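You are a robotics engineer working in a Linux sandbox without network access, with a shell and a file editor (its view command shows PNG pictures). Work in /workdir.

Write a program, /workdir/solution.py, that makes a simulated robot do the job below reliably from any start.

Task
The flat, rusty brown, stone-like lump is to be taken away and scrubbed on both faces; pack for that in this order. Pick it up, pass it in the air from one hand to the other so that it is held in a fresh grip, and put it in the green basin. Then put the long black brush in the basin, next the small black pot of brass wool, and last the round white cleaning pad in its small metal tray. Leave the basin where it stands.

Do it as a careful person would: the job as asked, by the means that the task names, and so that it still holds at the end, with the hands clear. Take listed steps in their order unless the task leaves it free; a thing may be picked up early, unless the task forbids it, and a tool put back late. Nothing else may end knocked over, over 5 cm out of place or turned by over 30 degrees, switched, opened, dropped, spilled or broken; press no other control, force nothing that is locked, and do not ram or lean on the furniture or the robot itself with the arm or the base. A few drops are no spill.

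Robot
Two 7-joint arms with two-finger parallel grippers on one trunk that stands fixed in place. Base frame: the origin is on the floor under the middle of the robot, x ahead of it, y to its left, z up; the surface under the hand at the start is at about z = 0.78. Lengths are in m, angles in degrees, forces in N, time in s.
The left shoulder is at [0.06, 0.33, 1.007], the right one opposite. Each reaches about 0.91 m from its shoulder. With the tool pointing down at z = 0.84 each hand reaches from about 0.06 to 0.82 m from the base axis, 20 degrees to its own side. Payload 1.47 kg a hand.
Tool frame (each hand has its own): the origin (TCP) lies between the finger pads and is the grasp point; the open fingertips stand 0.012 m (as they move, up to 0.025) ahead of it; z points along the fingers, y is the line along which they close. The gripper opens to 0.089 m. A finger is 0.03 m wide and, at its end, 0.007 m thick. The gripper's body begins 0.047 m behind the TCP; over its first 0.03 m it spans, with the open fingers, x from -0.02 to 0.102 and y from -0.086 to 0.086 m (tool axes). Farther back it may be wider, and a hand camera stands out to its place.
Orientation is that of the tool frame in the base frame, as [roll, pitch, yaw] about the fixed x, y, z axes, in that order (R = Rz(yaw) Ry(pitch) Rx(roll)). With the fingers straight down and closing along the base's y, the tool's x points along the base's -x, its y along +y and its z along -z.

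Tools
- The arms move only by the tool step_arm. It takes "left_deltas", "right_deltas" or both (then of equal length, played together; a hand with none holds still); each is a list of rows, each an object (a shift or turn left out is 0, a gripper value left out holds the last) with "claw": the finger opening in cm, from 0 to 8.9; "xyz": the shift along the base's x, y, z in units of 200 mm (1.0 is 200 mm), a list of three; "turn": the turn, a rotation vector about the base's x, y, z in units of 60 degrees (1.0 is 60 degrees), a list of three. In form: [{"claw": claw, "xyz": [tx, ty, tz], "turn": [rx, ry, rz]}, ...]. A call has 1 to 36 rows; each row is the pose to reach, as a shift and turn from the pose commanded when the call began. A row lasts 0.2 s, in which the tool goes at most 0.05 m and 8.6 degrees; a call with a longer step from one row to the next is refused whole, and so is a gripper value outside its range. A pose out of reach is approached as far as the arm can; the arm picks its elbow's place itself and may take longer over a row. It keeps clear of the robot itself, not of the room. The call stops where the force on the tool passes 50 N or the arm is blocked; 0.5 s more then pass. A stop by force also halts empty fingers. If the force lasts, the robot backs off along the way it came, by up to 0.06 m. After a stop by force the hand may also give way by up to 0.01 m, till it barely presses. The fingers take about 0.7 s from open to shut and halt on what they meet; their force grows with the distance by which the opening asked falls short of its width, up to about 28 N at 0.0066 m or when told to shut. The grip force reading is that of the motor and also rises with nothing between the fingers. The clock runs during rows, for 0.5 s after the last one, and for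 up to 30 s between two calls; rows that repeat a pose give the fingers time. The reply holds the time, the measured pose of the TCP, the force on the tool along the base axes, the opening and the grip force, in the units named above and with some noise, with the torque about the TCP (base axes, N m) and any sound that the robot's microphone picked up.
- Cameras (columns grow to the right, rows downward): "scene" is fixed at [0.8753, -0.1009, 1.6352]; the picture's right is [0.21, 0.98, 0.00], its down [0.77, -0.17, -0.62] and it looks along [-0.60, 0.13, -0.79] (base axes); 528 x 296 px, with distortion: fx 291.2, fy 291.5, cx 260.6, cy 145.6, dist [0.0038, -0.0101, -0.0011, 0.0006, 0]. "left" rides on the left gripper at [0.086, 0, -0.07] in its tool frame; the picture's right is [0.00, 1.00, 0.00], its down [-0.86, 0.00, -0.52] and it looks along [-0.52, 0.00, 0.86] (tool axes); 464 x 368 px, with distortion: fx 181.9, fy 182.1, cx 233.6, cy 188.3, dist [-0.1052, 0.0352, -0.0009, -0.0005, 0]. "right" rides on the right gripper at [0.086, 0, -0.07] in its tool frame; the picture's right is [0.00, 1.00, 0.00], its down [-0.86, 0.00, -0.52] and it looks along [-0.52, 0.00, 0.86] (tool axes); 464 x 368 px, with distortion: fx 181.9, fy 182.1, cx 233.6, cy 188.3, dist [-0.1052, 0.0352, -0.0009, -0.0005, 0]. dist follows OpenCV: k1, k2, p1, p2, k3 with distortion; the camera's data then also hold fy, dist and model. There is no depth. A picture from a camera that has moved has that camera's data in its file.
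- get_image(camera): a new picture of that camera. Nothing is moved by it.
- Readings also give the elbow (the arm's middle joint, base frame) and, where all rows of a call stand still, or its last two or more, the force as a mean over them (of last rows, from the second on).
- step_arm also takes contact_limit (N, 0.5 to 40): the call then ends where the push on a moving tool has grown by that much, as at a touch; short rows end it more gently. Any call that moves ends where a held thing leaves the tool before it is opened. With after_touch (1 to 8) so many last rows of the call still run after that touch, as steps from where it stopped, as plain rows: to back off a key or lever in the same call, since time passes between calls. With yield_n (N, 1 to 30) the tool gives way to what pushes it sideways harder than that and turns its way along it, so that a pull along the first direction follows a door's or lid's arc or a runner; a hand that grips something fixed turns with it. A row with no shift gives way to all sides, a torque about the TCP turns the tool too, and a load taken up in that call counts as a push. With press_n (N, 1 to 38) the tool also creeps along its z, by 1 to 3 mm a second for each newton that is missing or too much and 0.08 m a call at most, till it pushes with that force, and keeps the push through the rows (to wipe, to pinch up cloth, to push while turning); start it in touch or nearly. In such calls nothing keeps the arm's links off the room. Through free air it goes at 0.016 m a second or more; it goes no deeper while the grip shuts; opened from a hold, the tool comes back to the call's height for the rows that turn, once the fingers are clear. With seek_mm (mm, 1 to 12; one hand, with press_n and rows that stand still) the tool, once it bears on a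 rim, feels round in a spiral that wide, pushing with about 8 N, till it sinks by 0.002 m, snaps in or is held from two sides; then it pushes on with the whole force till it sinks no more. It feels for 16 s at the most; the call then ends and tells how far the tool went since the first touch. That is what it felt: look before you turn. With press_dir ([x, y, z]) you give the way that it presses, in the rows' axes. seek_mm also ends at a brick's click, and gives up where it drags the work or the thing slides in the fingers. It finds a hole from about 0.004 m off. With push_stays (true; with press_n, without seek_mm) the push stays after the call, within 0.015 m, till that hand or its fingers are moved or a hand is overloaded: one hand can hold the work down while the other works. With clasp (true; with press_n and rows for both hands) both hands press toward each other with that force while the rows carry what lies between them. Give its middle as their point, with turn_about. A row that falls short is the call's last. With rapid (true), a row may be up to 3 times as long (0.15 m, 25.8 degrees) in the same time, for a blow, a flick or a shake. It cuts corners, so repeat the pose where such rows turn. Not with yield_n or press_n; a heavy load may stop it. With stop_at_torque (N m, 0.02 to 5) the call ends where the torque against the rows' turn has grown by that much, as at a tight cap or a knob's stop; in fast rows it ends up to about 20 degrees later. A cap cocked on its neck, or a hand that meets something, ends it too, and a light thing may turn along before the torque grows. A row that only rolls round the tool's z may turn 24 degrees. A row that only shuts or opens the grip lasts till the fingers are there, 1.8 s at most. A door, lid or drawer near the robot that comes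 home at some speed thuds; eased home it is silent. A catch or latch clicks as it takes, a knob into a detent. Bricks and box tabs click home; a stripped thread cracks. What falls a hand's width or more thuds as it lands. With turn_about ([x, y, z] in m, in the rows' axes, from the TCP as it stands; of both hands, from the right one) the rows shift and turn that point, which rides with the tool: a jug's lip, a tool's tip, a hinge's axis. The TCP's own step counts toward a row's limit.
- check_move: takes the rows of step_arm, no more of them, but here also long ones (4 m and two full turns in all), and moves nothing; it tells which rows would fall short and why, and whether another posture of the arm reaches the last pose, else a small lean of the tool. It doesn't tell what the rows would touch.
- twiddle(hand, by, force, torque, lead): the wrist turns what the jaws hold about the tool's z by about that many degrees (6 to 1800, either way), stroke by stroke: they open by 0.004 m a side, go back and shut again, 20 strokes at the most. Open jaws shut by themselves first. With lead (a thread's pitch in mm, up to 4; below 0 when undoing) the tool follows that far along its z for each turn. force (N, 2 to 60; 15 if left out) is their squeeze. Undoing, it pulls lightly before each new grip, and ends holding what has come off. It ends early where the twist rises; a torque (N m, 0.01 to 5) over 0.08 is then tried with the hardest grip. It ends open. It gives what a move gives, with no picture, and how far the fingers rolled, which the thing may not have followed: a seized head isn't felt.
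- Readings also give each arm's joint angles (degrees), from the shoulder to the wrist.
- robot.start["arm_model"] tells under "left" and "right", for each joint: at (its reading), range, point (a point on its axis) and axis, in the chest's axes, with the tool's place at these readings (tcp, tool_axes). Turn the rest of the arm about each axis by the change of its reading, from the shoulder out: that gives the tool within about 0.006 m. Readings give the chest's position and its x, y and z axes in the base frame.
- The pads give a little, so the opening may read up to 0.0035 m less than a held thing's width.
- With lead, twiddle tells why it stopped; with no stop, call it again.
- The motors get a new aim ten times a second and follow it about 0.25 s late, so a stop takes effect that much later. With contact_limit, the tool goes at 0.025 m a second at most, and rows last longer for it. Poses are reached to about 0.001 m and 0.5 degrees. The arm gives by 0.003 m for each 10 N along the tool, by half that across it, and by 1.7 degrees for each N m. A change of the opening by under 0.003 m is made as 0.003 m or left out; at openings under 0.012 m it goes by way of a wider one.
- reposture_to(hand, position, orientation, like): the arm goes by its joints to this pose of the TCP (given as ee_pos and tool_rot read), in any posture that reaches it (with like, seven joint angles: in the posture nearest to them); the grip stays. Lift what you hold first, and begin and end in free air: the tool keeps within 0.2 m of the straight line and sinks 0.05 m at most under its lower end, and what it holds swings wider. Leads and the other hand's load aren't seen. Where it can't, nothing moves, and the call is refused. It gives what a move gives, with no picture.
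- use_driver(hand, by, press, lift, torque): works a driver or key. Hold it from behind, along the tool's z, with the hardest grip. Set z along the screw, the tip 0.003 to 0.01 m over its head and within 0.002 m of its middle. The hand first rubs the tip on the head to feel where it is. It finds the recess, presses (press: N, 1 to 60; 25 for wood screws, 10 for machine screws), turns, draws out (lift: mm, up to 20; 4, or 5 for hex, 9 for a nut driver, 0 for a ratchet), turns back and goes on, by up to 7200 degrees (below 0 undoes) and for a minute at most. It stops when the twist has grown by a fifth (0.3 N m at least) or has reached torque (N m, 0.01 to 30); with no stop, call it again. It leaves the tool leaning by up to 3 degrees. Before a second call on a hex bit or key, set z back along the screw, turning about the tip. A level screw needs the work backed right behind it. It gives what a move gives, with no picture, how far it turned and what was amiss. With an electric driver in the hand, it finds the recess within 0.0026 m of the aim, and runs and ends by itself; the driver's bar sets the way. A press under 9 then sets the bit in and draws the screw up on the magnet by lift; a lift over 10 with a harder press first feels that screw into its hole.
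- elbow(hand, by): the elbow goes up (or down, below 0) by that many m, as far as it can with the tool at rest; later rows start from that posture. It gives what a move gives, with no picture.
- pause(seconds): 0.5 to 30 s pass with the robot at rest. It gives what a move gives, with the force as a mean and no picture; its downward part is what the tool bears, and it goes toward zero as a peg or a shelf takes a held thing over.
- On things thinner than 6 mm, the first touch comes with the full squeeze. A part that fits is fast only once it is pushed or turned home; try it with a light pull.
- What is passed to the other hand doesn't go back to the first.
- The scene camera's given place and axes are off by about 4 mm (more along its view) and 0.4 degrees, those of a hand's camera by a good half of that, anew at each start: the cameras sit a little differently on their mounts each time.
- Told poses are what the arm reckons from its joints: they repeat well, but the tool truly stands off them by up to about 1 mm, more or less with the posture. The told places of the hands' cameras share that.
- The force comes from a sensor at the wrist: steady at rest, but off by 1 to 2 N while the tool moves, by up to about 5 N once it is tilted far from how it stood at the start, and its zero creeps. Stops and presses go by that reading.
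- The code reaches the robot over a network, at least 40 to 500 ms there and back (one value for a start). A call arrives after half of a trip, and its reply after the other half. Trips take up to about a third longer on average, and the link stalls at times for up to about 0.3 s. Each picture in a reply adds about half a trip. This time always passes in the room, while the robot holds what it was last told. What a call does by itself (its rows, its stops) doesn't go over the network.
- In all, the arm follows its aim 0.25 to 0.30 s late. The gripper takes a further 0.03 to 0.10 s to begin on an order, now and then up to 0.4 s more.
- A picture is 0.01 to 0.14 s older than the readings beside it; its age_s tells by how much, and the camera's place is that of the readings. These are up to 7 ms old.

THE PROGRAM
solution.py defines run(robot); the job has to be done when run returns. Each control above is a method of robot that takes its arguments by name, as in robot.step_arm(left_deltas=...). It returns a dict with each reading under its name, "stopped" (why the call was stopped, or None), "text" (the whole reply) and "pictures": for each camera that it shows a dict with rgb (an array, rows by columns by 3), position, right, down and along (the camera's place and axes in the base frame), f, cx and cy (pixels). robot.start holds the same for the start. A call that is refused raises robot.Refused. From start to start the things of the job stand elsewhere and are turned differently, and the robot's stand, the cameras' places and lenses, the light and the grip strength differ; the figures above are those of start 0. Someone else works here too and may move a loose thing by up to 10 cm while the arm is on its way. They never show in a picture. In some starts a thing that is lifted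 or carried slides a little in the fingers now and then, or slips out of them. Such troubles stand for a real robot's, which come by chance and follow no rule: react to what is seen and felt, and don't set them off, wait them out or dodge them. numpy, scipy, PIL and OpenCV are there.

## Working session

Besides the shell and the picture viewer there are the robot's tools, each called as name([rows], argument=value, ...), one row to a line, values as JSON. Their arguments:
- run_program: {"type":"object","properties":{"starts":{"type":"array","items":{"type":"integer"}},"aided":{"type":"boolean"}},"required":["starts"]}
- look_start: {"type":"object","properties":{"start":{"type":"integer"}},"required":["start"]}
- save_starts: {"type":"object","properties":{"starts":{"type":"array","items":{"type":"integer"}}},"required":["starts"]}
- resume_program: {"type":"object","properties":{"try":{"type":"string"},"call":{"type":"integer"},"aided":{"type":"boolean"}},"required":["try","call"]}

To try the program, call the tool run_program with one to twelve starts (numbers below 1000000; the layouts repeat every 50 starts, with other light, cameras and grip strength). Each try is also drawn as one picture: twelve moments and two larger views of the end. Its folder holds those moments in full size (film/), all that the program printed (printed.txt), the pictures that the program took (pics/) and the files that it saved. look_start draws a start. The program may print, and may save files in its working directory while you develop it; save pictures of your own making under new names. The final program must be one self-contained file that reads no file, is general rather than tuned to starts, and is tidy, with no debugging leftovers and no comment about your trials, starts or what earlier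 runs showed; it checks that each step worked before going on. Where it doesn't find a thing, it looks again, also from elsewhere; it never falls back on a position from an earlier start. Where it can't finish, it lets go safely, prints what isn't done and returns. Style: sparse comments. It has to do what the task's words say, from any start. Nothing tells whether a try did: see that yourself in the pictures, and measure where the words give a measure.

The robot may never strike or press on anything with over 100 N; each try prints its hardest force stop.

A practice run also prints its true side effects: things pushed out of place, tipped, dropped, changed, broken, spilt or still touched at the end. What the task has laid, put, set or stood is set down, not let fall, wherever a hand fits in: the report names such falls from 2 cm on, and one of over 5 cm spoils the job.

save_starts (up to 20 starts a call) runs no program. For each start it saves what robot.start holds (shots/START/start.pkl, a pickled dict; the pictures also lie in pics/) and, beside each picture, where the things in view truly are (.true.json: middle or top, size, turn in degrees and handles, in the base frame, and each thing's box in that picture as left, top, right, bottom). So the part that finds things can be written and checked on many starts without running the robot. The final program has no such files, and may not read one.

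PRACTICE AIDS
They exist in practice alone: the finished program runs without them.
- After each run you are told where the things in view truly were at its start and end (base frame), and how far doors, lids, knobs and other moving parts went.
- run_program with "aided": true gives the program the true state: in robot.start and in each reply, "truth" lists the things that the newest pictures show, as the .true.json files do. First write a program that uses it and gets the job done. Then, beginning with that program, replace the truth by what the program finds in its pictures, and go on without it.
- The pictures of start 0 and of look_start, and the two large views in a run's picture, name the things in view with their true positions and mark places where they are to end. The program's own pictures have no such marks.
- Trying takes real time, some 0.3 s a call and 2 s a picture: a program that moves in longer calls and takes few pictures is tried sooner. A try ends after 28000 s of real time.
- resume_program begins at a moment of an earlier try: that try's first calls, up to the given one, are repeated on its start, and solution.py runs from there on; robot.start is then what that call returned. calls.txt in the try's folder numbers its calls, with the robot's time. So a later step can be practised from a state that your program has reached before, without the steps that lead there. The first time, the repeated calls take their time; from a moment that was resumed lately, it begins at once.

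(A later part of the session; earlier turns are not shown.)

run_program(starts=[1000,1001,1002,1003,1004,1005,1006,1007,1008,1009,1010,1011])

```text
start 1000: the program ran to its end; ended at 259 s after 112 calls; force stops 0; side effects: none; picture: runs/040_start1000/film.png
truly, at the start (base frame, m): rusty scrap iron lump middle [0.309, -0.211, 0.792], turned -61.0 degrees; basin top [0.34, 0.13, 0.784], turned 90.0 degrees; flux brush middle [0.62, -0.015, 0.789], turned 94.0 degrees; brass wool tip cleaner middle [0.54, 0.13, 0.795], turned 90.0 degrees; alcohol pad middle [0.616, 0.123, 0.787], turned 86.0 degrees; basin middle [0.34, 0.13, 0.833], turned 90.0 degrees; soldering iron middle [0.573, 0.23, 0.825], turned -180.0 degrees; lid middle [0.52, -0.07, 0.798], turned 90.0 degrees; insulating tape middle [0.5, -0.165, 0.789], turned 90.0 degrees; rosin tin middle [0.52, -0.07, 0.79], turned 90.0 degrees; solder reel middle [0.566, 0.027, 0.794], turned 70.0 degrees; soldering iron stand middle [0.58, 0.23, 0.807], turned 90.0 degrees; soldering station middle [0.544, 0.38, 0.83], turned 90.0 degrees; soldering station switch middle [0.611, 0.344, 0.814], turned to -12.0 degrees (shut -12.0, open 12.0)
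truly, at the end (base frame, m): rusty scrap iron lump middle [0.343, 0.083, 0.796], turned -142.0 degrees; basin top [0.34, 0.13, 0.784], turned 90.0 degrees; flux brush middle [0.289, 0.134, 0.793], turned 84.0 degrees; brass wool tip cleaner middle [0.342, 0.179, 0.799], turned 45.0 degrees; alcohol pad middle [0.41, 0.142, 0.791], turned -60.0 degrees; cross screwdriver middle [0.23, -0.45, 0.795], turned 90.0 degrees; soldering station plug middle [0.52, 0.653, 0.88], turned 0.0 degrees; soldering station middle [0.544, 0.38, 0.83], turned 90.0 degrees; soldering station cord middle [0.514, 0.56, 0.794]; anode cap middle [0.545, -0.445, 0.787], turned 90.0 degrees; temperature dial middle [0.619, 0.398, 0.813], turned to 0.0 degrees (shut 0.0, open 270.0); tube neck board middle [0.535, -0.281, 0.789], turned 90.0 degrees; soldering station switch middle [0.611, 0.344, 0.814], turned to -12.0 degrees (shut -12.0, open 12.0); basin middle [0.34, 0.13, 0.833], turned 90.0 degrees
truly, parts that move: soldering station switch turns from -12 (shut) to 12 (open) degrees: -12 at the start, -12 to -12 on the way, -12 at the end; temperature dial turns from 0 (shut) to 270 (open) degrees: 0 at the start, 0 to 0 on the way, 0 at the end
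All four things are in the basin.

start 1001: the program ran to its end; ended at 393 s after 154 calls; force stops 0; side effects: none; picture: runs/040_start1001/film.png
truly, at the start (base frame, m): rusty scrap iron lump middle [0.38, -0.234, 0.792], turned -173.0 degrees; basin top [0.34, 0.13, 0.784], turned 90.0 degrees; flux brush middle [0.62, -0.015, 0.789], turned 94.0 degrees; brass wool tip cleaner middle [0.54, 0.13, 0.795], turned 90.0 degrees; alcohol pad middle [0.649, 0.125, 0.787], turned -25.0 degrees; insulating tape middle [0.5, -0.165, 0.789], turned 90.0 degrees; lid middle [0.52, -0.07, 0.798], turned 90.0 degrees; rosin tin middle [0.52, -0.07, 0.79], turned 90.0 degrees; basin middle [0.34, 0.13, 0.833], turned 90.0 degrees; tube neck board middle [0.535, -0.281, 0.789], turned 90.0 degrees; solder reel middle [0.566, 0.027, 0.794], turned 70.0 degrees; soldering iron middle [0.573, 0.23, 0.825], turned -180.0 degrees
truly, at the end (base frame, m): rusty scrap iron lump middle [0.342, 0.073, 0.796], turned 30.0 degrees; basin top [0.34, 0.13, 0.784], turned 90.0 degrees; flux brush middle [0.288, 0.135, 0.793], turned 85.0 degrees; brass wool tip cleaner middle [0.34, 0.176, 0.799], turned 54.0 degrees; alcohol pad middle [0.41, 0.142, 0.791], turned -160.0 degrees; cross screwdriver middle [0.23, -0.45, 0.795], turned 90.0 degrees; soldering station plug middle [0.52, 0.653, 0.88], turned 0.0 degrees; soldering station middle [0.544, 0.38, 0.83], turned 90.0 degrees; soldering station cord middle [0.514, 0.56, 0.794]; anode cap middle [0.545, -0.445, 0.787], turned 90.0 degrees; degaussing lead middle [0.599, -0.556, 0.8]; tube screw middle [0.57, -0.682, 0.837], turned 99.0 degrees; temperature dial middle [0.619, 0.398, 0.813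], turned to 0.0 degrees (shut 0.0, open 270.0); tube neck board middle [0.535, -0.281, 0.789], turned 90.0 degrees; soldering station switch middle [0.611, 0.344, 0.814], turned to -12.0 degrees (shut -12.0, open 12.0); basin middle [0.34, 0.13, 0.833], turned 90.0 degrees
truly, parts that move: temperature dial turns from 0 (shut) to 270 (open) degrees: 0 at the start, 0 to 0 on the way, 0 at the end; soldering station switch turns from -12 (shut) to 12 (open) degrees: -12 at the start, -12 to -12 on the way, -12 at the end
the rusty lump slipped from the right hand; fetching it again
the rusty lump slipped from the right hand; fetching it again
the cleaning pad slipped from the left hand; fetching it again
All four things are in the basin.

start 1002: the program ran to its end; ended at 266 s after 112 calls; force stops 0; side effects: none; picture: runs/040_start1002/film.png
truly, at the start (base frame, m): rusty scrap iron lump middle [0.29, -0.208, 0.792], turned 68.0 degrees; basin top [0.34, 0.13, 0.784], turned 90.0 degrees; flux brush middle [0.62, -0.015, 0.789], turned 94.0 degrees; brass wool tip cleaner middle [0.54, 0.13, 0.795], turned 90.0 degrees; alcohol pad middle [0.64, 0.127, 0.787], turned 41.0 degrees; basin middle [0.34, 0.13, 0.833], turned 90.0 degrees; lid middle [0.52, -0.07, 0.798], turned 90.0 degrees; insulating tape middle [0.5, -0.165, 0.789], turned 90.0 degrees; solder reel middle [0.566, 0.027, 0.794], turned 70.0 degrees; soldering iron middle [0.573, 0.23, 0.825], turned -180.0 degrees; tube neck board middle [0.535, -0.281, 0.789], turned 90.0 degrees
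truly, at the end (base frame, m): rusty scrap iron lump middle [0.343, 0.081, 0.796], turned -141.0 degrees; basin top [0.34, 0.13, 0.784], turned 90.0 degrees; flux brush middle [0.288, 0.136, 0.793], turned 84.0 degrees; brass wool tip cleaner middle [0.342, 0.179, 0.799], turned 84.0 degrees; alcohol pad middle [0.409, 0.13, 0.791], turned -105.0 degrees; cross screwdriver middle [0.23, -0.45, 0.795], turned 90.0 degrees; soldering station plug middle [0.52, 0.653, 0.88], turned 0.0 degrees; soldering station middle [0.544, 0.38, 0.83], turned 90.0 degrees; soldering station cord middle [0.514, 0.56, 0.794]; anode cap middle [0.545, -0.445, 0.787], turned 90.0 degrees; degaussing lead middle [0.599, -0.556, 0.8]; tube screw middle [0.57, -0.682, 0.837], turned 99.0 degrees; temperature dial middle [0.619, 0.398, 0.813], turned to 0.0 degrees (shut 0.0, open 270.0); tube neck board middle [0.535, -0.281, 0.789], turned 90.0 degrees; soldering station switch middle [0.611, 0.344, 0.814], turned to -12.0 degrees (shut -12.0, open 12.0); basin middle [0.34, 0.13, 0.833], turned 90.0 degrees
truly, parts that move: temperature dial turns from 0 (shut) to 270 (open) degrees: 0 at the start, 0 to 0 on the way, 0 at the end; soldering station switch turns from -12 (shut) to 12 (open) degrees: -12 at the start, -12 to -12 on the way, -12 at the end
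All four things are in the basin.

start 1003: the program ran to its end; ended at 297 s after 113 calls; force stops 0; side effects: none; picture: runs/040_start1003/film.png
truly, at the start (base frame, m): rusty scrap iron lump middle [0.295, -0.236, 0.792], turned 25.0 degrees; basin top [0.34, 0.13, 0.784], turned 90.0 degrees; flux brush middle [0.62, -0.015, 0.789], turned 94.0 degrees; brass wool tip cleaner middle [0.54, 0.13, 0.795], turned 90.0 degrees; alcohol pad middle [0.642, 0.141, 0.787], turned -15.0 degrees; basin middle [0.34, 0.13, 0.833], turned 90.0 degrees; soldering iron middle [0.573, 0.23, 0.825], turned -180.0 degrees; soldering station middle [0.544, 0.38, 0.83], turned 90.0 degrees; soldering iron stand middle [0.58, 0.23, 0.807], turned 90.0 degrees; insulating tape middle [0.5, -0.165, 0.789], turned 90.0 degrees; lid middle [0.52, -0.07, 0.798], turned 90.0 degrees; solder reel middle [0.566, 0.028, 0.794], turned 70.0 degrees; temperature dial middle [0.618, 0.398, 0.813], turned to 0.0 degrees (shut 0.0, open 270.0); rosin tin middle [0.52, -0.07, 0.79], turned 90.0 degrees; tube neck board middle [0.535, -0.281, 0.789], turned 90.0 degrees
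truly, at the end (base frame, m): rusty scrap iron lump middle [0.343, 0.083, 0.796], turned -142.0 degrees; basin top [0.34, 0.13, 0.784], turned 90.0 degrees; flux brush middle [0.288, 0.136, 0.793], turned 85.0 degrees; brass wool tip cleaner middle [0.342, 0.179, 0.799], turned 85.0 degrees; alcohol pad middle [0.408, 0.138, 0.791], turned -130.0 degrees; cross screwdriver middle [0.23, -0.45, 0.795], turned 90.0 degrees; soldering station plug middle [0.52, 0.653, 0.88], turned 0.0 degrees; soldering station middle [0.544, 0.38, 0.83], turned 90.0 degrees; soldering station cord middle [0.514, 0.56, 0.794]; anode cap middle [0.545, -0.445, 0.787], turned 90.0 degrees; temperature dial middle [0.618, 0.398, 0.813], turned to 0.0 degrees (shut 0.0, open 270.0); tube neck board middle [0.535, -0.281, 0.789], turned 90.0 degrees; basin middle [0.34, 0.13, 0.833], turned 90.0 degrees
truly, parts that move: temperature dial turns from 0 (shut) to 270 (open) degrees: 0 at the start, 0 to 0 on the way, 0 at the end; soldering station switch turns from -12 (shut) to 12 (open) degrees: -12 at the start, -12 to -12 on the way, -12 at the end
All four things are in the basin.

start 1004: the program ran to its end; ended at 407 s after 159 calls; force stops 0; side effects: none; picture: runs/040_start1004/film.png
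truly, at the start (base frame, m): rusty scrap iron lump middle [0.367, -0.123, 0.792], turned -6.0 degrees; basin top [0.34, 0.13, 0.784], turned 90.0 degrees; flux brush middle [0.836, 0.128, 0.789], turned 64.0 degrees; brass wool tip cleaner middle [0.54, 0.13, 0.795], turned 90.0 degrees; alcohol pad middle [0.66, 0.107, 0.787], turned -145.0 degrees; lid middle [0.52, -0.07, 0.798], turned 90.0 degrees; basin middle [0.34, 0.13, 0.833], turned 90.0 degrees; rosin tin middle [0.52, -0.07, 0.79], turned 90.0 degrees; insulating tape middle [0.5, -0.165, 0.789], turned 90.0 degrees; solder reel middle [0.566, 0.028, 0.794], turned 70.0 degrees; tube neck board middle [0.535, -0.281, 0.789], turned 90.0 degrees; soldering station middle [0.544, 0.38, 0.83], turned 90.0 degrees; soldering iron middle [0.573, 0.23, 0.825], turned -180.0 degrees
truly, at the end (base frame, m): rusty scrap iron lump middle [0.344, 0.082, 0.796], turned -139.0 degrees; basin top [0.34, 0.13, 0.784], turned 90.0 degrees; flux brush middle [0.291, 0.132, 0.793], turned 85.0 degrees; brass wool tip cleaner middle [0.343, 0.178, 0.799], turned 84.0 degrees; alcohol pad middle [0.411, 0.132, 0.791], turned 98.0 degrees; cross screwdriver middle [0.23, -0.45, 0.795], turned 90.0 degrees; soldering station plug middle [0.52, 0.653, 0.88], turned 0.0 degrees; soldering station middle [0.544, 0.38, 0.83], turned 90.0 degrees; soldering station cord middle [0.514, 0.56, 0.794]; anode cap middle [0.545, -0.445, 0.787], turned 90.0 degrees; degaussing lead middle [0.599, -0.556, 0.8]; temperature dial middle [0.618, 0.398, 0.813], turned to 0.0 degrees (shut 0.0, open 270.0); tube neck board middle [0.535, -0.281, 0.789], turned 90.0 degrees; soldering station switch middle [0.611, 0.344, 0.814],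 turned to -12.0 degrees (shut -12.0, open 12.0); basin middle [0.34, 0.13, 0.833], turned 90.0 degrees
truly, parts that move: temperature dial turns from 0 (shut) to 270 (open) degrees: 0 at the start, 0 to 0 on the way, 0 at the end; soldering station switch turns from -12 (shut) to 12 (open) degrees: -12 at the start, -12 to -12 on the way, -12 at the end; lighter lever slides from 0 (shut) to 3 (open) mm: -0 at the start, -0 to -0 on the way, -0 at the end
the cleaning pad slipped from the left hand; fetching it again
All four things are in the basin.

start 1005: the program ran to its end; ended at 310 s after 130 calls; force stops 0; side effects: none; picture: runs/040_start1005/film.png
truly, at the start (base frame, m): rusty scrap iron lump middle [0.337, -0.314, 0.792], turned 149.0 degrees; basin top [0.34, 0.13, 0.784], turned 90.0 degrees; flux brush middle [0.333, -0.141, 0.789], turned -171.0 degrees; brass wool tip cleaner middle [0.54, 0.13, 0.795], turned 90.0 degrees; alcohol pad middle [0.655, 0.133, 0.787], turned -164.0 degrees; basin middle [0.34, 0.13, 0.833], turned 90.0 degrees; soldering iron middle [0.573, 0.23, 0.825], turned -180.0 degrees; insulating tape middle [0.5, -0.165, 0.789], turned 90.0 degrees; lid middle [0.52, -0.07, 0.798], turned 90.0 degrees; solder reel middle [0.566, 0.028, 0.794], turned 70.0 degrees; soldering station middle [0.544, 0.38, 0.83], turned 90.0 degrees; soldering iron stand middle [0.58, 0.23, 0.807], turned 90.0 degrees; rosin tin middle [0.52, -0.07, 0.79], turned 90.0 degrees; tube neck board middle [0.535, -0.281, 0.789], turned 90.0 degrees; soldering station switch middle [0.611, 0.344, 0.814], turned to -12.0 degrees (shut -12.0, open 12.0)
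truly, at the end (base frame, m): rusty scrap iron lump middle [0.343, 0.077, 0.796], turned 33.0 degrees; basin top [0.34, 0.13, 0.784], turned 90.0 degrees; flux brush middle [0.291, 0.132, 0.793], turned 84.0 degrees; brass wool tip cleaner middle [0.343, 0.179, 0.799], turned 72.0 degrees; alcohol pad middle [0.41, 0.142, 0.791], turned 9.0 degrees; cross screwdriver middle [0.23, -0.45, 0.795], turned 90.0 degrees; soldering station plug middle [0.52, 0.653, 0.88], turned 0.0 degrees; soldering station middle [0.544, 0.38, 0.83], turned 90.0 degrees; soldering station cord middle [0.514, 0.56, 0.794]; anode cap middle [0.545, -0.445, 0.787], turned 90.0 degrees; temperature dial middle [0.618, 0.398, 0.813], turned to 0.0 degrees (shut 0.0, open 270.0); tube neck board middle [0.535, -0.281, 0.789], turned 90.0 degrees; soldering station switch middle [0.611, 0.344, 0.814], turned to -12.0 degrees (shut -12.0, open 12.0); basin middle [0.34, 0.13, 0.833], turned 90.0 degrees
truly, parts that move: soldering station switch turns from -12 (shut) to 12 (open) degrees: -12 at the start, -12 to -12 on the way, -12 at the end; temperature dial turns from 0 (shut) to 270 (open) degrees: 0 at the start, 0 to 0 on the way, 0 at the end
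the cleaning pad slipped from the left hand; fetching it again
All four things are in the basin.

start 1006: the program ran to its end; ended at 270 s after 112 calls; force stops 0; side effects: none; picture: runs/040_start1006/film.png
truly, at the start (base frame, m): rusty scrap iron lump middle [0.352, -0.345, 0.792], turned -56.0 degrees; basin top [0.34, 0.13, 0.784], turned 90.0 degrees; flux brush middle [0.62, -0.015, 0.789], turned 94.0 degrees; brass wool tip cleaner middle [0.54, 0.13, 0.795], turned 90.0 degrees; alcohol pad middle [0.625, 0.14, 0.787], turned 90.0 degrees; basin middle [0.34, 0.13, 0.833], turned 90.0 degrees; insulating tape middle [0.5, -0.165, 0.789], turned 90.0 degrees; soldering iron middle [0.573, 0.23, 0.825], turned -180.0 degrees; lid middle [0.52, -0.07, 0.798], turned 90.0 degrees; rosin tin middle [0.52, -0.07, 0.79], turned 90.0 degrees; tube neck board middle [0.535, -0.281, 0.789], turned 90.0 degrees; solder reel middle [0.566, 0.028, 0.794], turned 70.0 degrees; soldering iron stand middle [0.58, 0.23, 0.807], turned 90.0 degrees; soldering station middle [0.544, 0.38, 0.83], turned 90.0 degrees; soldering station switch middle [0.611, 0.344, 0.814], turned to -12.0 degrees (shut -12.0, open 12.0)
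truly, at the end (base frame, m): rusty scrap iron lump middle [0.345, 0.08, 0.796], turned -140.0 degrees; basin top [0.34, 0.13, 0.784], turned 90.0 degrees; flux brush middle [0.291, 0.134, 0.793], turned 85.0 degrees; brass wool tip cleaner middle [0.345, 0.179, 0.799], turned 84.0 degrees; alcohol pad middle [0.411, 0.139, 0.791], turned -26.0 degrees; cross screwdriver middle [0.23, -0.45, 0.795], turned 90.0 degrees; soldering station plug middle [0.52, 0.653, 0.88], turned 0.0 degrees; soldering station middle [0.544, 0.38, 0.83], turned 90.0 degrees; soldering station cord middle [0.514, 0.56, 0.794]; anode cap middle [0.545, -0.445, 0.787], turned 90.0 degrees; degaussing lead middle [0.599, -0.556, 0.8]; tube screw middle [0.571, -0.682, 0.837], turned 99.0 degrees; temperature dial middle [0.618, 0.398, 0.813], turned to 0.0 degrees (shut 0.0, open 270.0); tube neck board middle [0.535, -0.281, 0.789], turned 90.0 degrees; soldering station switch middle [0.611, 0.344, 0.814], turned to -12.0 degrees (shut -12.0, open 12.0); basin middle [0.34, 0.13, 0.833], turned 90.0 degrees
truly, parts that move: soldering station switch turns from -12 (shut) to 12 (open) degrees: -12 at the start, -12 to -12 on the way, -12 at the end; temperature dial turns from 0 (shut) to 270 (open) degrees: 0 at the start, 0 to 0 on the way, 0 at the end
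All four things are in the basin.

start 1007: the program ran to its end; ended at 297 s after 128 calls; force stops 0; side effects: none; picture: runs/040_start1007/film.png
truly, at the start (base frame, m): rusty scrap iron lump middle [0.287, -0.108, 0.792], turned -60.0 degrees; basin top [0.34, 0.18, 0.784], turned 90.0 degrees; flux brush middle [0.62, 0.035, 0.789], turned 94.0 degrees; brass wool tip cleaner middle [0.54, 0.18, 0.795], turned 90.0 degrees; alcohol pad middle [0.649, 0.163, 0.787], turned 93.0 degrees; basin middle [0.34, 0.18, 0.833], turned 90.0 degrees; soldering iron middle [0.573, 0.28, 0.825], turned -180.0 degrees; soldering station middle [0.544, 0.43, 0.83], turned 90.0 degrees; soldering iron stand middle [0.58, 0.28, 0.807], turned 90.0 degrees; insulating tape middle [0.5, -0.115, 0.789], turned 90.0 degrees; soldering station switch middle [0.611, 0.394, 0.814], turned to -12.0 degrees (shut -12.0, open 12.0); solder reel middle [0.566, 0.077, 0.794], turned 70.0 degrees; lid middle [0.52, -0.02, 0.798], turned 90.0 degrees; rosin tin middle [0.52, -0.02, 0.79], turned 90.0 degrees; tube neck board middle [0.535, -0.231, 0.789], turned 90.0 degrees; temperature dial middle [0.619, 0.448, 0.813], turned to 0.0 degrees (shut 0.0, open 270.0)
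truly, at the end (base frame, m): rusty scrap iron lump middle [0.346, 0.133, 0.796], turned -146.0 degrees; basin top [0.34, 0.18, 0.784], turned 90.0 degrees; flux brush middle [0.307, 0.178, 0.793], turned -128.0 degrees; brass wool tip cleaner middle [0.396, 0.209, 0.799], turned -48.0 degrees; alcohol pad middle [0.301, 0.238, 0.791], turned 54.0 degrees; cross screwdriver middle [0.23, -0.4, 0.795], turned 90.0 degrees; soldering station middle [0.544, 0.43, 0.83], turned 90.0 degrees; soldering station plug middle [0.52, 0.703, 0.88], turned 0.0 degrees; soldering station cord middle [0.514, 0.61, 0.794]; anode cap middle [0.545, -0.395, 0.787], turned 90.0 degrees; tube screw middle [0.57, -0.632, 0.837], turned 99.0 degrees; basin middle [0.34, 0.18, 0.833], turned 90.0 degrees; degaussing lead middle [0.599, -0.506, 0.8]; temperature dial middle [0.619, 0.448, 0.813], turned to 0.0 degrees (shut 0.0, open 270.0); soldering station switch middle [0.611, 0.394, 0.814], turned to -12.0 degrees (shut -12.0, open 12.0); soldering iron middle [0.573, 0.28, 0.825], turned -180.0 degrees
truly, parts that move: soldering station switch turns from -12 (shut) to 12 (open) degrees: -12 at the start, -12 to -12 on the way, -12 at the end; temperature dial turns from 0 (shut) to 270 (open) degrees: 0 at the start, 0 to 0 on the way, 0 at the end; lighter lever slides from 0 (shut) to 3 (open) mm: -0 at the start, -0 to -0 on the way, -0 at the end
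All four things are in the basin.

start 1008: the program ran to its end; ended at 276 s after 111 calls; force stops 0; side effects: none; picture: runs/040_start1008/film.png
truly, at the start (base frame, m): rusty scrap iron lump middle [0.316, -0.242, 0.792], turned -24.0 degrees; basin top [0.34, 0.18, 0.784], turned 90.0 degrees; flux brush middle [0.62, 0.035, 0.789], turned 94.0 degrees; brass wool tip cleaner middle [0.54, 0.18, 0.795], turned 90.0 degrees; alcohol pad middle [0.663, 0.184, 0.787], turned -69.0 degrees; insulating tape middle [0.5, -0.115, 0.789], turned 90.0 degrees; basin middle [0.34, 0.18, 0.833], turned 90.0 degrees; lid middle [0.52, -0.02, 0.798], turned 90.0 degrees; rosin tin middle [0.52, -0.02, 0.79], turned 90.0 degrees; tube neck board middle [0.535, -0.231, 0.789], turned 90.0 degrees; solder reel middle [0.566, 0.077, 0.794], turned 70.0 degrees
truly, at the end (base frame, m): rusty scrap iron lump middle [0.343, 0.133, 0.796], turned -141.0 degrees; basin top [0.34, 0.18, 0.784], turned 90.0 degrees; flux brush middle [0.289, 0.187, 0.793], turned 82.0 degrees; brass wool tip cleaner middle [0.342, 0.229, 0.799], turned 76.0 degrees; alcohol pad middle [0.411, 0.193, 0.791], turned 142.0 degrees; cross screwdriver middle [0.23, -0.4, 0.795], turned 90.0 degrees; soldering station middle [0.544, 0.43, 0.83], turned 90.0 degrees; soldering station plug middle [0.52, 0.703, 0.88], turned 0.0 degrees; soldering station cord middle [0.514, 0.61, 0.794]; anode cap middle [0.545, -0.395, 0.787], turned 90.0 degrees; basin middle [0.34, 0.18, 0.833], turned 90.0 degrees; degaussing lead middle [0.599, -0.506, 0.8]; temperature dial middle [0.619, 0.448, 0.813], turned to 0.0 degrees (shut 0.0, open 270.0); soldering station switch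 middle [0.611, 0.394, 0.814], turned to -12.0 degrees (shut -12.0, open 12.0); soldering iron middle [0.573, 0.28, 0.825], turned -180.0 degrees; tube neck board middle [0.535, -0.231, 0.789], turned 90.0 degrees
truly, parts that move: temperature dial turns from 0 (shut) to 270 (open) degrees: 0 at the start, 0 to 0 on the way, 0 at the end; soldering station switch turns from -12 (shut) to 12 (open) degrees: -12 at the start, -12 to -12 on the way, -12 at the end
All four things are in the basin.

start 1009: the program ran to its end; ended at 431 s after 168 calls; force stops 0; side effects: alcohol pad was let fall 2 cm into its place; picture: runs/040_start1009/film.png
truly, at the start (base frame, m): rusty scrap iron lump middle [0.245, -0.182, 0.792], turned -9.0 degrees; basin top [0.34, 0.08, 0.784], turned 90.0 degrees; flux brush middle [0.629, -0.038, 0.789], turned 91.0 degrees; brass wool tip cleaner middle [0.643, 0.089, 0.795], turned 179.0 degrees; alcohol pad middle [0.831, 0.081, 0.787], turned 19.0 degrees; insulating tape middle [0.5, -0.215, 0.789], turned 90.0 degrees; lid middle [0.52, -0.12, 0.798], turned 90.0 degrees; soldering station middle [0.544, 0.33, 0.83], turned 90.0 degrees; basin middle [0.34, 0.08, 0.833], turned 90.0 degrees; rosin tin middle [0.52, -0.12, 0.79], turned 90.0 degrees; soldering iron middle [0.573, 0.18, 0.825], turned -180.0 degrees; tube neck board middle [0.535, -0.331, 0.789], turned 90.0 degrees; soldering station switch middle [0.611, 0.294, 0.814], turned to -12.0 degrees (shut -12.0, open 12.0); soldering iron stand middle [0.58, 0.18, 0.807], turned 90.0 degrees; solder reel middle [0.566, -0.022, 0.794], turned 70.0 degrees; temperature dial middle [0.618, 0.348, 0.813], turned to 0.0 degrees (shut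 0.0, open 270.0)
truly, at the end (base frame, m): rusty scrap iron lump middle [0.34, 0.033, 0.796], turned 158.0 degrees; basin top [0.34, 0.08, 0.784], turned 90.0 degrees; flux brush middle [0.303, 0.109, 0.793], turned 46.0 degrees; brass wool tip cleaner middle [0.377, 0.115, 0.799], turned 160.0 degrees; alcohol pad middle [0.398, 0.059, 0.805], turned 177.0 degrees; soldering station plug middle [0.52, 0.603, 0.88], turned 0.0 degrees; cross screwdriver middle [0.23, -0.5, 0.795], turned 90.0 degrees; soldering station cord middle [0.514, 0.51, 0.794]; soldering station middle [0.544, 0.33, 0.83], turned 90.0 degrees; anode cap middle [0.545, -0.495, 0.787], turned 90.0 degrees; tube neck board middle [0.535, -0.331, 0.789], turned 90.0 degrees; degaussing lead middle [0.599, -0.606, 0.8]; temperature dial middle [0.618, 0.348, 0.813], turned to 0.0 degrees (shut 0.0, open 270.0); bench power supply plug middle [0.68, 0.603, 0.88], turned 0.0 degrees; insulating tape middle [0.5, -0.215, 0.789], turned 90.0 degrees; soldering station switch middle [0.611, 0.294, 0.814], turned to -12.0 degrees (shut -12.0, open 12.0)
truly, parts that move: soldering station switch turns from -12 (shut) to 12 (open) degrees: -12 at the start, -12 to -12 on the way, -12 at the end; temperature dial turns from 0 (shut) to 270 (open) degrees: 0 at the start, 0 to 0 on the way, 0 at the end; lighter lever slides from 0 (shut) to 3 (open) mm: -0 at the start, -0 to -0 on the way, -0 at the end
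All four things are in the basin.

start 1010: the program ran to its end; ended at 280 s after 111 calls; force stops 0; side effects: none; picture: runs/040_start1010/film.png
truly, at the start (base frame, m): rusty scrap iron lump middle [0.374, -0.065, 0.792], turned -87.0 degrees; basin top [0.34, 0.18, 0.784], turned 90.0 degrees; flux brush middle [0.62, 0.035, 0.789], turned 94.0 degrees; brass wool tip cleaner middle [0.54, 0.18, 0.795], turned 90.0 degrees; alcohol pad middle [0.625, 0.19, 0.787], turned 90.0 degrees; soldering station middle [0.544, 0.43, 0.83], turned 90.0 degrees; basin middle [0.34, 0.18, 0.833], turned 90.0 degrees; soldering iron middle [0.573, 0.28, 0.825], turned -180.0 degrees; soldering station switch middle [0.611, 0.394, 0.814], turned to -12.0 degrees (shut -12.0, open 12.0); soldering iron stand middle [0.58, 0.28, 0.807], turned 90.0 degrees; lid middle [0.52, -0.02, 0.798], turned 90.0 degrees; insulating tape middle [0.5, -0.115, 0.789], turned 90.0 degrees; temperature dial middle [0.618, 0.448, 0.813], turned to 0.0 degrees (shut 0.0, open 270.0); rosin tin middle [0.52, -0.02, 0.79], turned 90.0 degrees; tube neck board middle [0.535, -0.231, 0.789], turned 90.0 degrees; solder reel middle [0.566, 0.078, 0.794], turned 70.0 degrees
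truly, at the end (base frame, m): rusty scrap iron lump middle [0.343, 0.134, 0.796], turned -141.0 degrees; basin top [0.34, 0.18, 0.784], turned 90.0 degrees; flux brush middle [0.289, 0.189, 0.793], turned 82.0 degrees; brass wool tip cleaner middle [0.343, 0.229, 0.799], turned 82.0 degrees; alcohol pad middle [0.41, 0.192, 0.791], turned -18.0 degrees; cross screwdriver middle [0.23, -0.4, 0.795], turned 90.0 degrees; soldering station middle [0.544, 0.43, 0.83], turned 90.0 degrees; soldering station plug middle [0.52, 0.703, 0.88], turned 0.0 degrees; soldering station cord middle [0.514, 0.61, 0.794]; anode cap middle [0.545, -0.395, 0.787], turned 90.0 degrees; basin middle [0.34, 0.18, 0.833], turned 90.0 degrees; temperature dial middle [0.618, 0.448, 0.813], turned to 0.0 degrees (shut 0.0, open 270.0); soldering station switch middle [0.611, 0.394, 0.814], turned to -12.0 degrees (shut -12.0, open 12.0); soldering iron middle [0.573, 0.28, 0.825], turned -180.0 degrees; tube neck board middle [0.535, -0.231, 0.789], turned 90.0 degrees
truly, parts that move: soldering station switch turns from -12 (shut) to 12 (open) degrees: -12 at the start, -12 to -12 on the way, -12 at the end; temperature dial turns from 0 (shut) to 270 (open) degrees: 0 at the start, 0 to 0 on the way, 0 at the end
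All four things are in the basin.

start 1011: the program ran to its end; ended at 295 s after 110 calls; force stops 0; side effects: none; picture: runs/040_start1011/film.png
truly, at the start (base frame, m): rusty scrap iron lump middle [0.428, -0.343, 0.792], turned 67.0 degrees; basin top [0.34, 0.13, 0.784], turned 90.0 degrees; flux brush middle [0.62, -0.015, 0.789], turned 94.0 degrees; brass wool tip cleaner middle [0.54, 0.13, 0.795], turned 90.0 degrees; alcohol pad middle [0.832, 0.157, 0.787], turned -54.0 degrees; basin middle [0.34, 0.13, 0.833], turned 90.0 degrees; soldering iron middle [0.573, 0.23, 0.825], turned -180.0 degrees; lid middle [0.52, -0.07, 0.798], turned 90.0 degrees; insulating tape middle [0.5, -0.165, 0.789], turned 90.0 degrees; rosin tin middle [0.52, -0.07, 0.79], turned 90.0 degrees; soldering station middle [0.544, 0.38, 0.83], turned 90.0 degrees; solder reel middle [0.566, 0.027, 0.794], turned 70.0 degrees; soldering iron stand middle [0.58, 0.23, 0.807], turned 90.0 degrees; tube neck board middle [0.535, -0.281, 0.789], turned 90.0 degrees
truly, at the end (base frame, m): rusty scrap iron lump middle [0.341, 0.079, 0.796], turned 32.0 degrees; basin top [0.34, 0.13, 0.784], turned 90.0 degrees; flux brush middle [0.288, 0.135, 0.793], turned 84.0 degrees; brass wool tip cleaner middle [0.343, 0.178, 0.799], turned 74.0 degrees; alcohol pad middle [0.406, 0.142, 0.791], turned -53.0 degrees; cross screwdriver middle [0.23, -0.45, 0.795], turned 90.0 degrees; soldering station plug middle [0.52, 0.653, 0.88], turned 0.0 degrees; soldering station middle [0.544, 0.38, 0.83], turned 90.0 degrees; soldering station cord middle [0.514, 0.56, 0.794]; anode cap middle [0.545, -0.445, 0.787], turned 90.0 degrees; degaussing lead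 middle [0.599, -0.556, 0.8]; temperature dial middle [0.619, 0.398, 0.813], turned to 0.0 degrees (shut 0.0, open 270.0); tube neck board middle [0.535, -0.281, 0.789], turned 90.0 degrees; soldering station switch middle [0.611, 0.344, 0.814], turned to -12.0 degrees (shut -12.0, open 12.0); basin middle [0.34, 0.13, 0.833], turned 90.0 degrees
truly, parts that move: temperature dial turns from 0 (shut) to 270 (open) degrees: 0 at the start, 0 to 0 on the way, 0 at the end; soldering station switch turns from -12 (shut) to 12 (open) degrees: -12 at the start, -12 to -12 on the way, -12 at the end
All four things are in the basin.
```

View /workdir/runs/040_start1009/film.png

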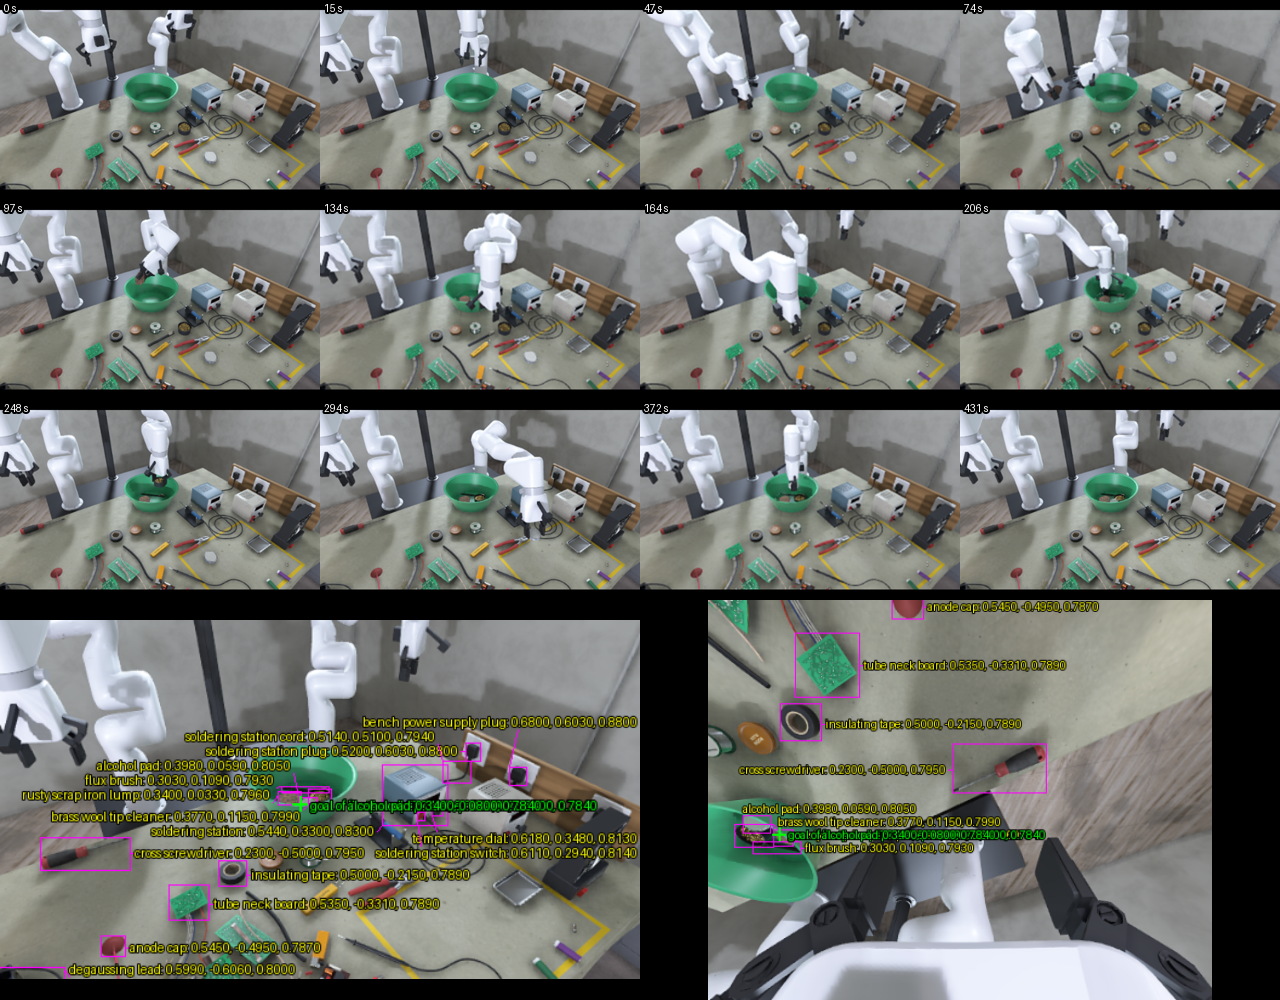

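```bash
cd /workdir/runs/040_start1009; ls . pics film; cat calls.txt | cut -c1-170 | tail -130
```

```text
.:
calls.txt
film
film.png
pics
printed.txt
solution.py

film:
00_0s.png
01_15s.png
02_47s.png
03_74s.png
04_97s.png
05_134s.png
06_164s.png
07_206s.png
08_248s.png
09_294s.png
10_372s.png
11_431s.png

pics:
000_left.json
000_left.png
000_right.json
000_right.png
000_scene.json
000_scene.png
004_scene.json
004_scene.png
006_left.json
006_left.png
009_left.json
009_left.png
010_scene.json
010_scene.png
014_right.json
014_right.png
018_right.json
018_right.png
038_right.json
038_right.png
039_left.json
039_left.png
052_scene.json
052_scene.png
063_left.json
063_left.png
066_left.json
066_left.png
069_left.json
069_left.png
074_left.json
074_left.png
077_left.json
077_left.png
080_left.json
080_left.png
084_right.json
084_right.png
089_right.json
089_right.png
097_scene.json
097_scene.png
105_right.json
105_right.png
106_scene.json
106_scene.png
109_left.json
109_left.png
114_left.json
114_left.png
122_scene.json
122_scene.png
130_left.json
130_left.png
131_scene.json
131_scene.png
133_left.json
133_left.png
137_left.json
137_left.png
145_scene.json
145_scene.png
159_right.json
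159_right.png
162_left.json
162_left.png
167_left.json
167_left.png
175_scene.json
175_scene.png
181_left.json
181_left.png
183_scene.json
183_scene.png
189_left.json
189_left.png
191_scene.json
191_scene.png
198_left.json
198_left.png
39 97.0 s get_image
40 99.0 s step_arm
41 104.6 s step_arm
42 109.5 s step_arm
43 113.7 s step_arm
44 115.5 s step_arm
45 117.8 s step_arm
46 122.4 s step_arm
47 122.7 s get_image
48 126.2 s step_arm
49 127.4 s step_arm
50 127.6 s get_image
51 133.8 s step_arm
52 134.1 s get_image
53 136.4 s step_arm
54 138.2 s step_arm
55 143.4 s step_arm
56 143.7 s get_image
57 146.6 s step_arm
58 148.3 s step_arm
59 148.6 s get_image
60 151.4 s step_arm
61 151.7 s get_image
62 158.2 s step_arm
63 164.0 s step_arm
64 164.3 s get_image
65 166.7 s step_arm
66 168.5 s step_arm
67 173.7 s step_arm
68 173.9 s get_image
69 176.4 s step_arm
70 180.3 s step_arm
71 181.9 s step_arm
72 182.9 s step_arm
73 186.1 s step_arm
74 192.2 s step_arm
75 192.4 s get_image
76 194.4 s step_arm
77 201.6 s step_arm
78 206.4 s step_arm
79 207.6 s step_arm
80 210.2 s step_arm
81 212.5 s step_arm
82 212.8 s get_image
83 213.4 s get_image
84 218.1 s step_arm
85 222.5 s step_arm
86 222.7 s get_image
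87 224.4 s step_arm
88 226.2 s step_arm
89 231.4 s step_arm
90 231.6 s get_image
91 233.7 s step_arm
92 237.5 s step_arm
93 239.4 s step_arm
94 240.4 s step_arm
95 243.0 s step_arm
96 247.7 s step_arm
97 248.0 s get_image
98 250.0 s step_arm
99 254.6 s step_arm
100 259.3 s step_arm
101 260.5 s step_arm
102 262.7 s step_arm
103 265.4 s step_arm
104 265.6 s get_image
105 266.2 s get_image
106 270.7 s step_arm
107 270.9 s get_image
108 272.3 s step_arm
109 274.1 s step_arm
110 279.7 s step_arm
111 280.0 s get_image
112 282.0 s step_arm
113 285.6 s step_arm
114 287.6 s step_arm
115 288.6 s step_arm
116 290.6 s step_arm
117 293.0 s step_arm
118 294.1 s get_image
119 300.3 s step_arm
120 305.7 s step_arm
121 310.7 s step_arm
122 315.4 s step_arm
123 316.6 s step_arm
124 318.6 s step_arm
125 320.8 s step_arm
126 326.0 s step_arm
127 331.2 s step_arm
128 335.2 s step_arm
129 336.9 s step_arm
130 337.1 s get_image
131 341.5 s step_arm
132 346.7 s step_arm
133 346.9 s get_image
134 348.4 s step_arm
135 350.2 s step_arm
136 355.6 s step_arm
137 355.8 s get_image
138 357.8 s step_arm
139 361.4 s step_arm
140 363.1 s step_arm
141 364.1 s step_arm
142 366.9 s step_arm
143 372.4 s step_arm
144 372.7 s get_image
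145 374.9 s step_arm
146 379.9 s step_arm
147 382.3 s step_arm
148 384.7 s step_arm
149 387.3 s step_arm
150 387.6 s get_image
151 391.2 s step_arm
152 391.4 s get_image
153 393.4 s step_arm
154 398.4 s step_arm
155 400.8 s step_arm
156 403.1 s step_arm
157 405.7 s step_arm
158 406.0 s get_image
159 409.6 s step_arm
160 409.9 s get_image
161 411.8 s step_arm
162 416.9 s step_arm
163 419.3 s step_arm
164 420.5 s step_arm
165 422.7 s step_arm
166 426.7 s step_arm
167 426.9 s get_image
168 431.2 s step_arm
```

```bash
cd /workdir/runs/040_start1009/pics; python -c "
from PIL import Image
ims=[Image.open(f) for f in ['063_left.png','105_right.png','130_left.png','181_left.png','189_left.png','198_left.png']]
W,H=ims[0].size
o=Image.new('RGB',(3*W,2*H))
for k,i in enumerate(ims): o.paste(i,((k%3)*W,(k//3)*H))
o.save('/workdir/view/a.png')"
```

```text
(no output)
```

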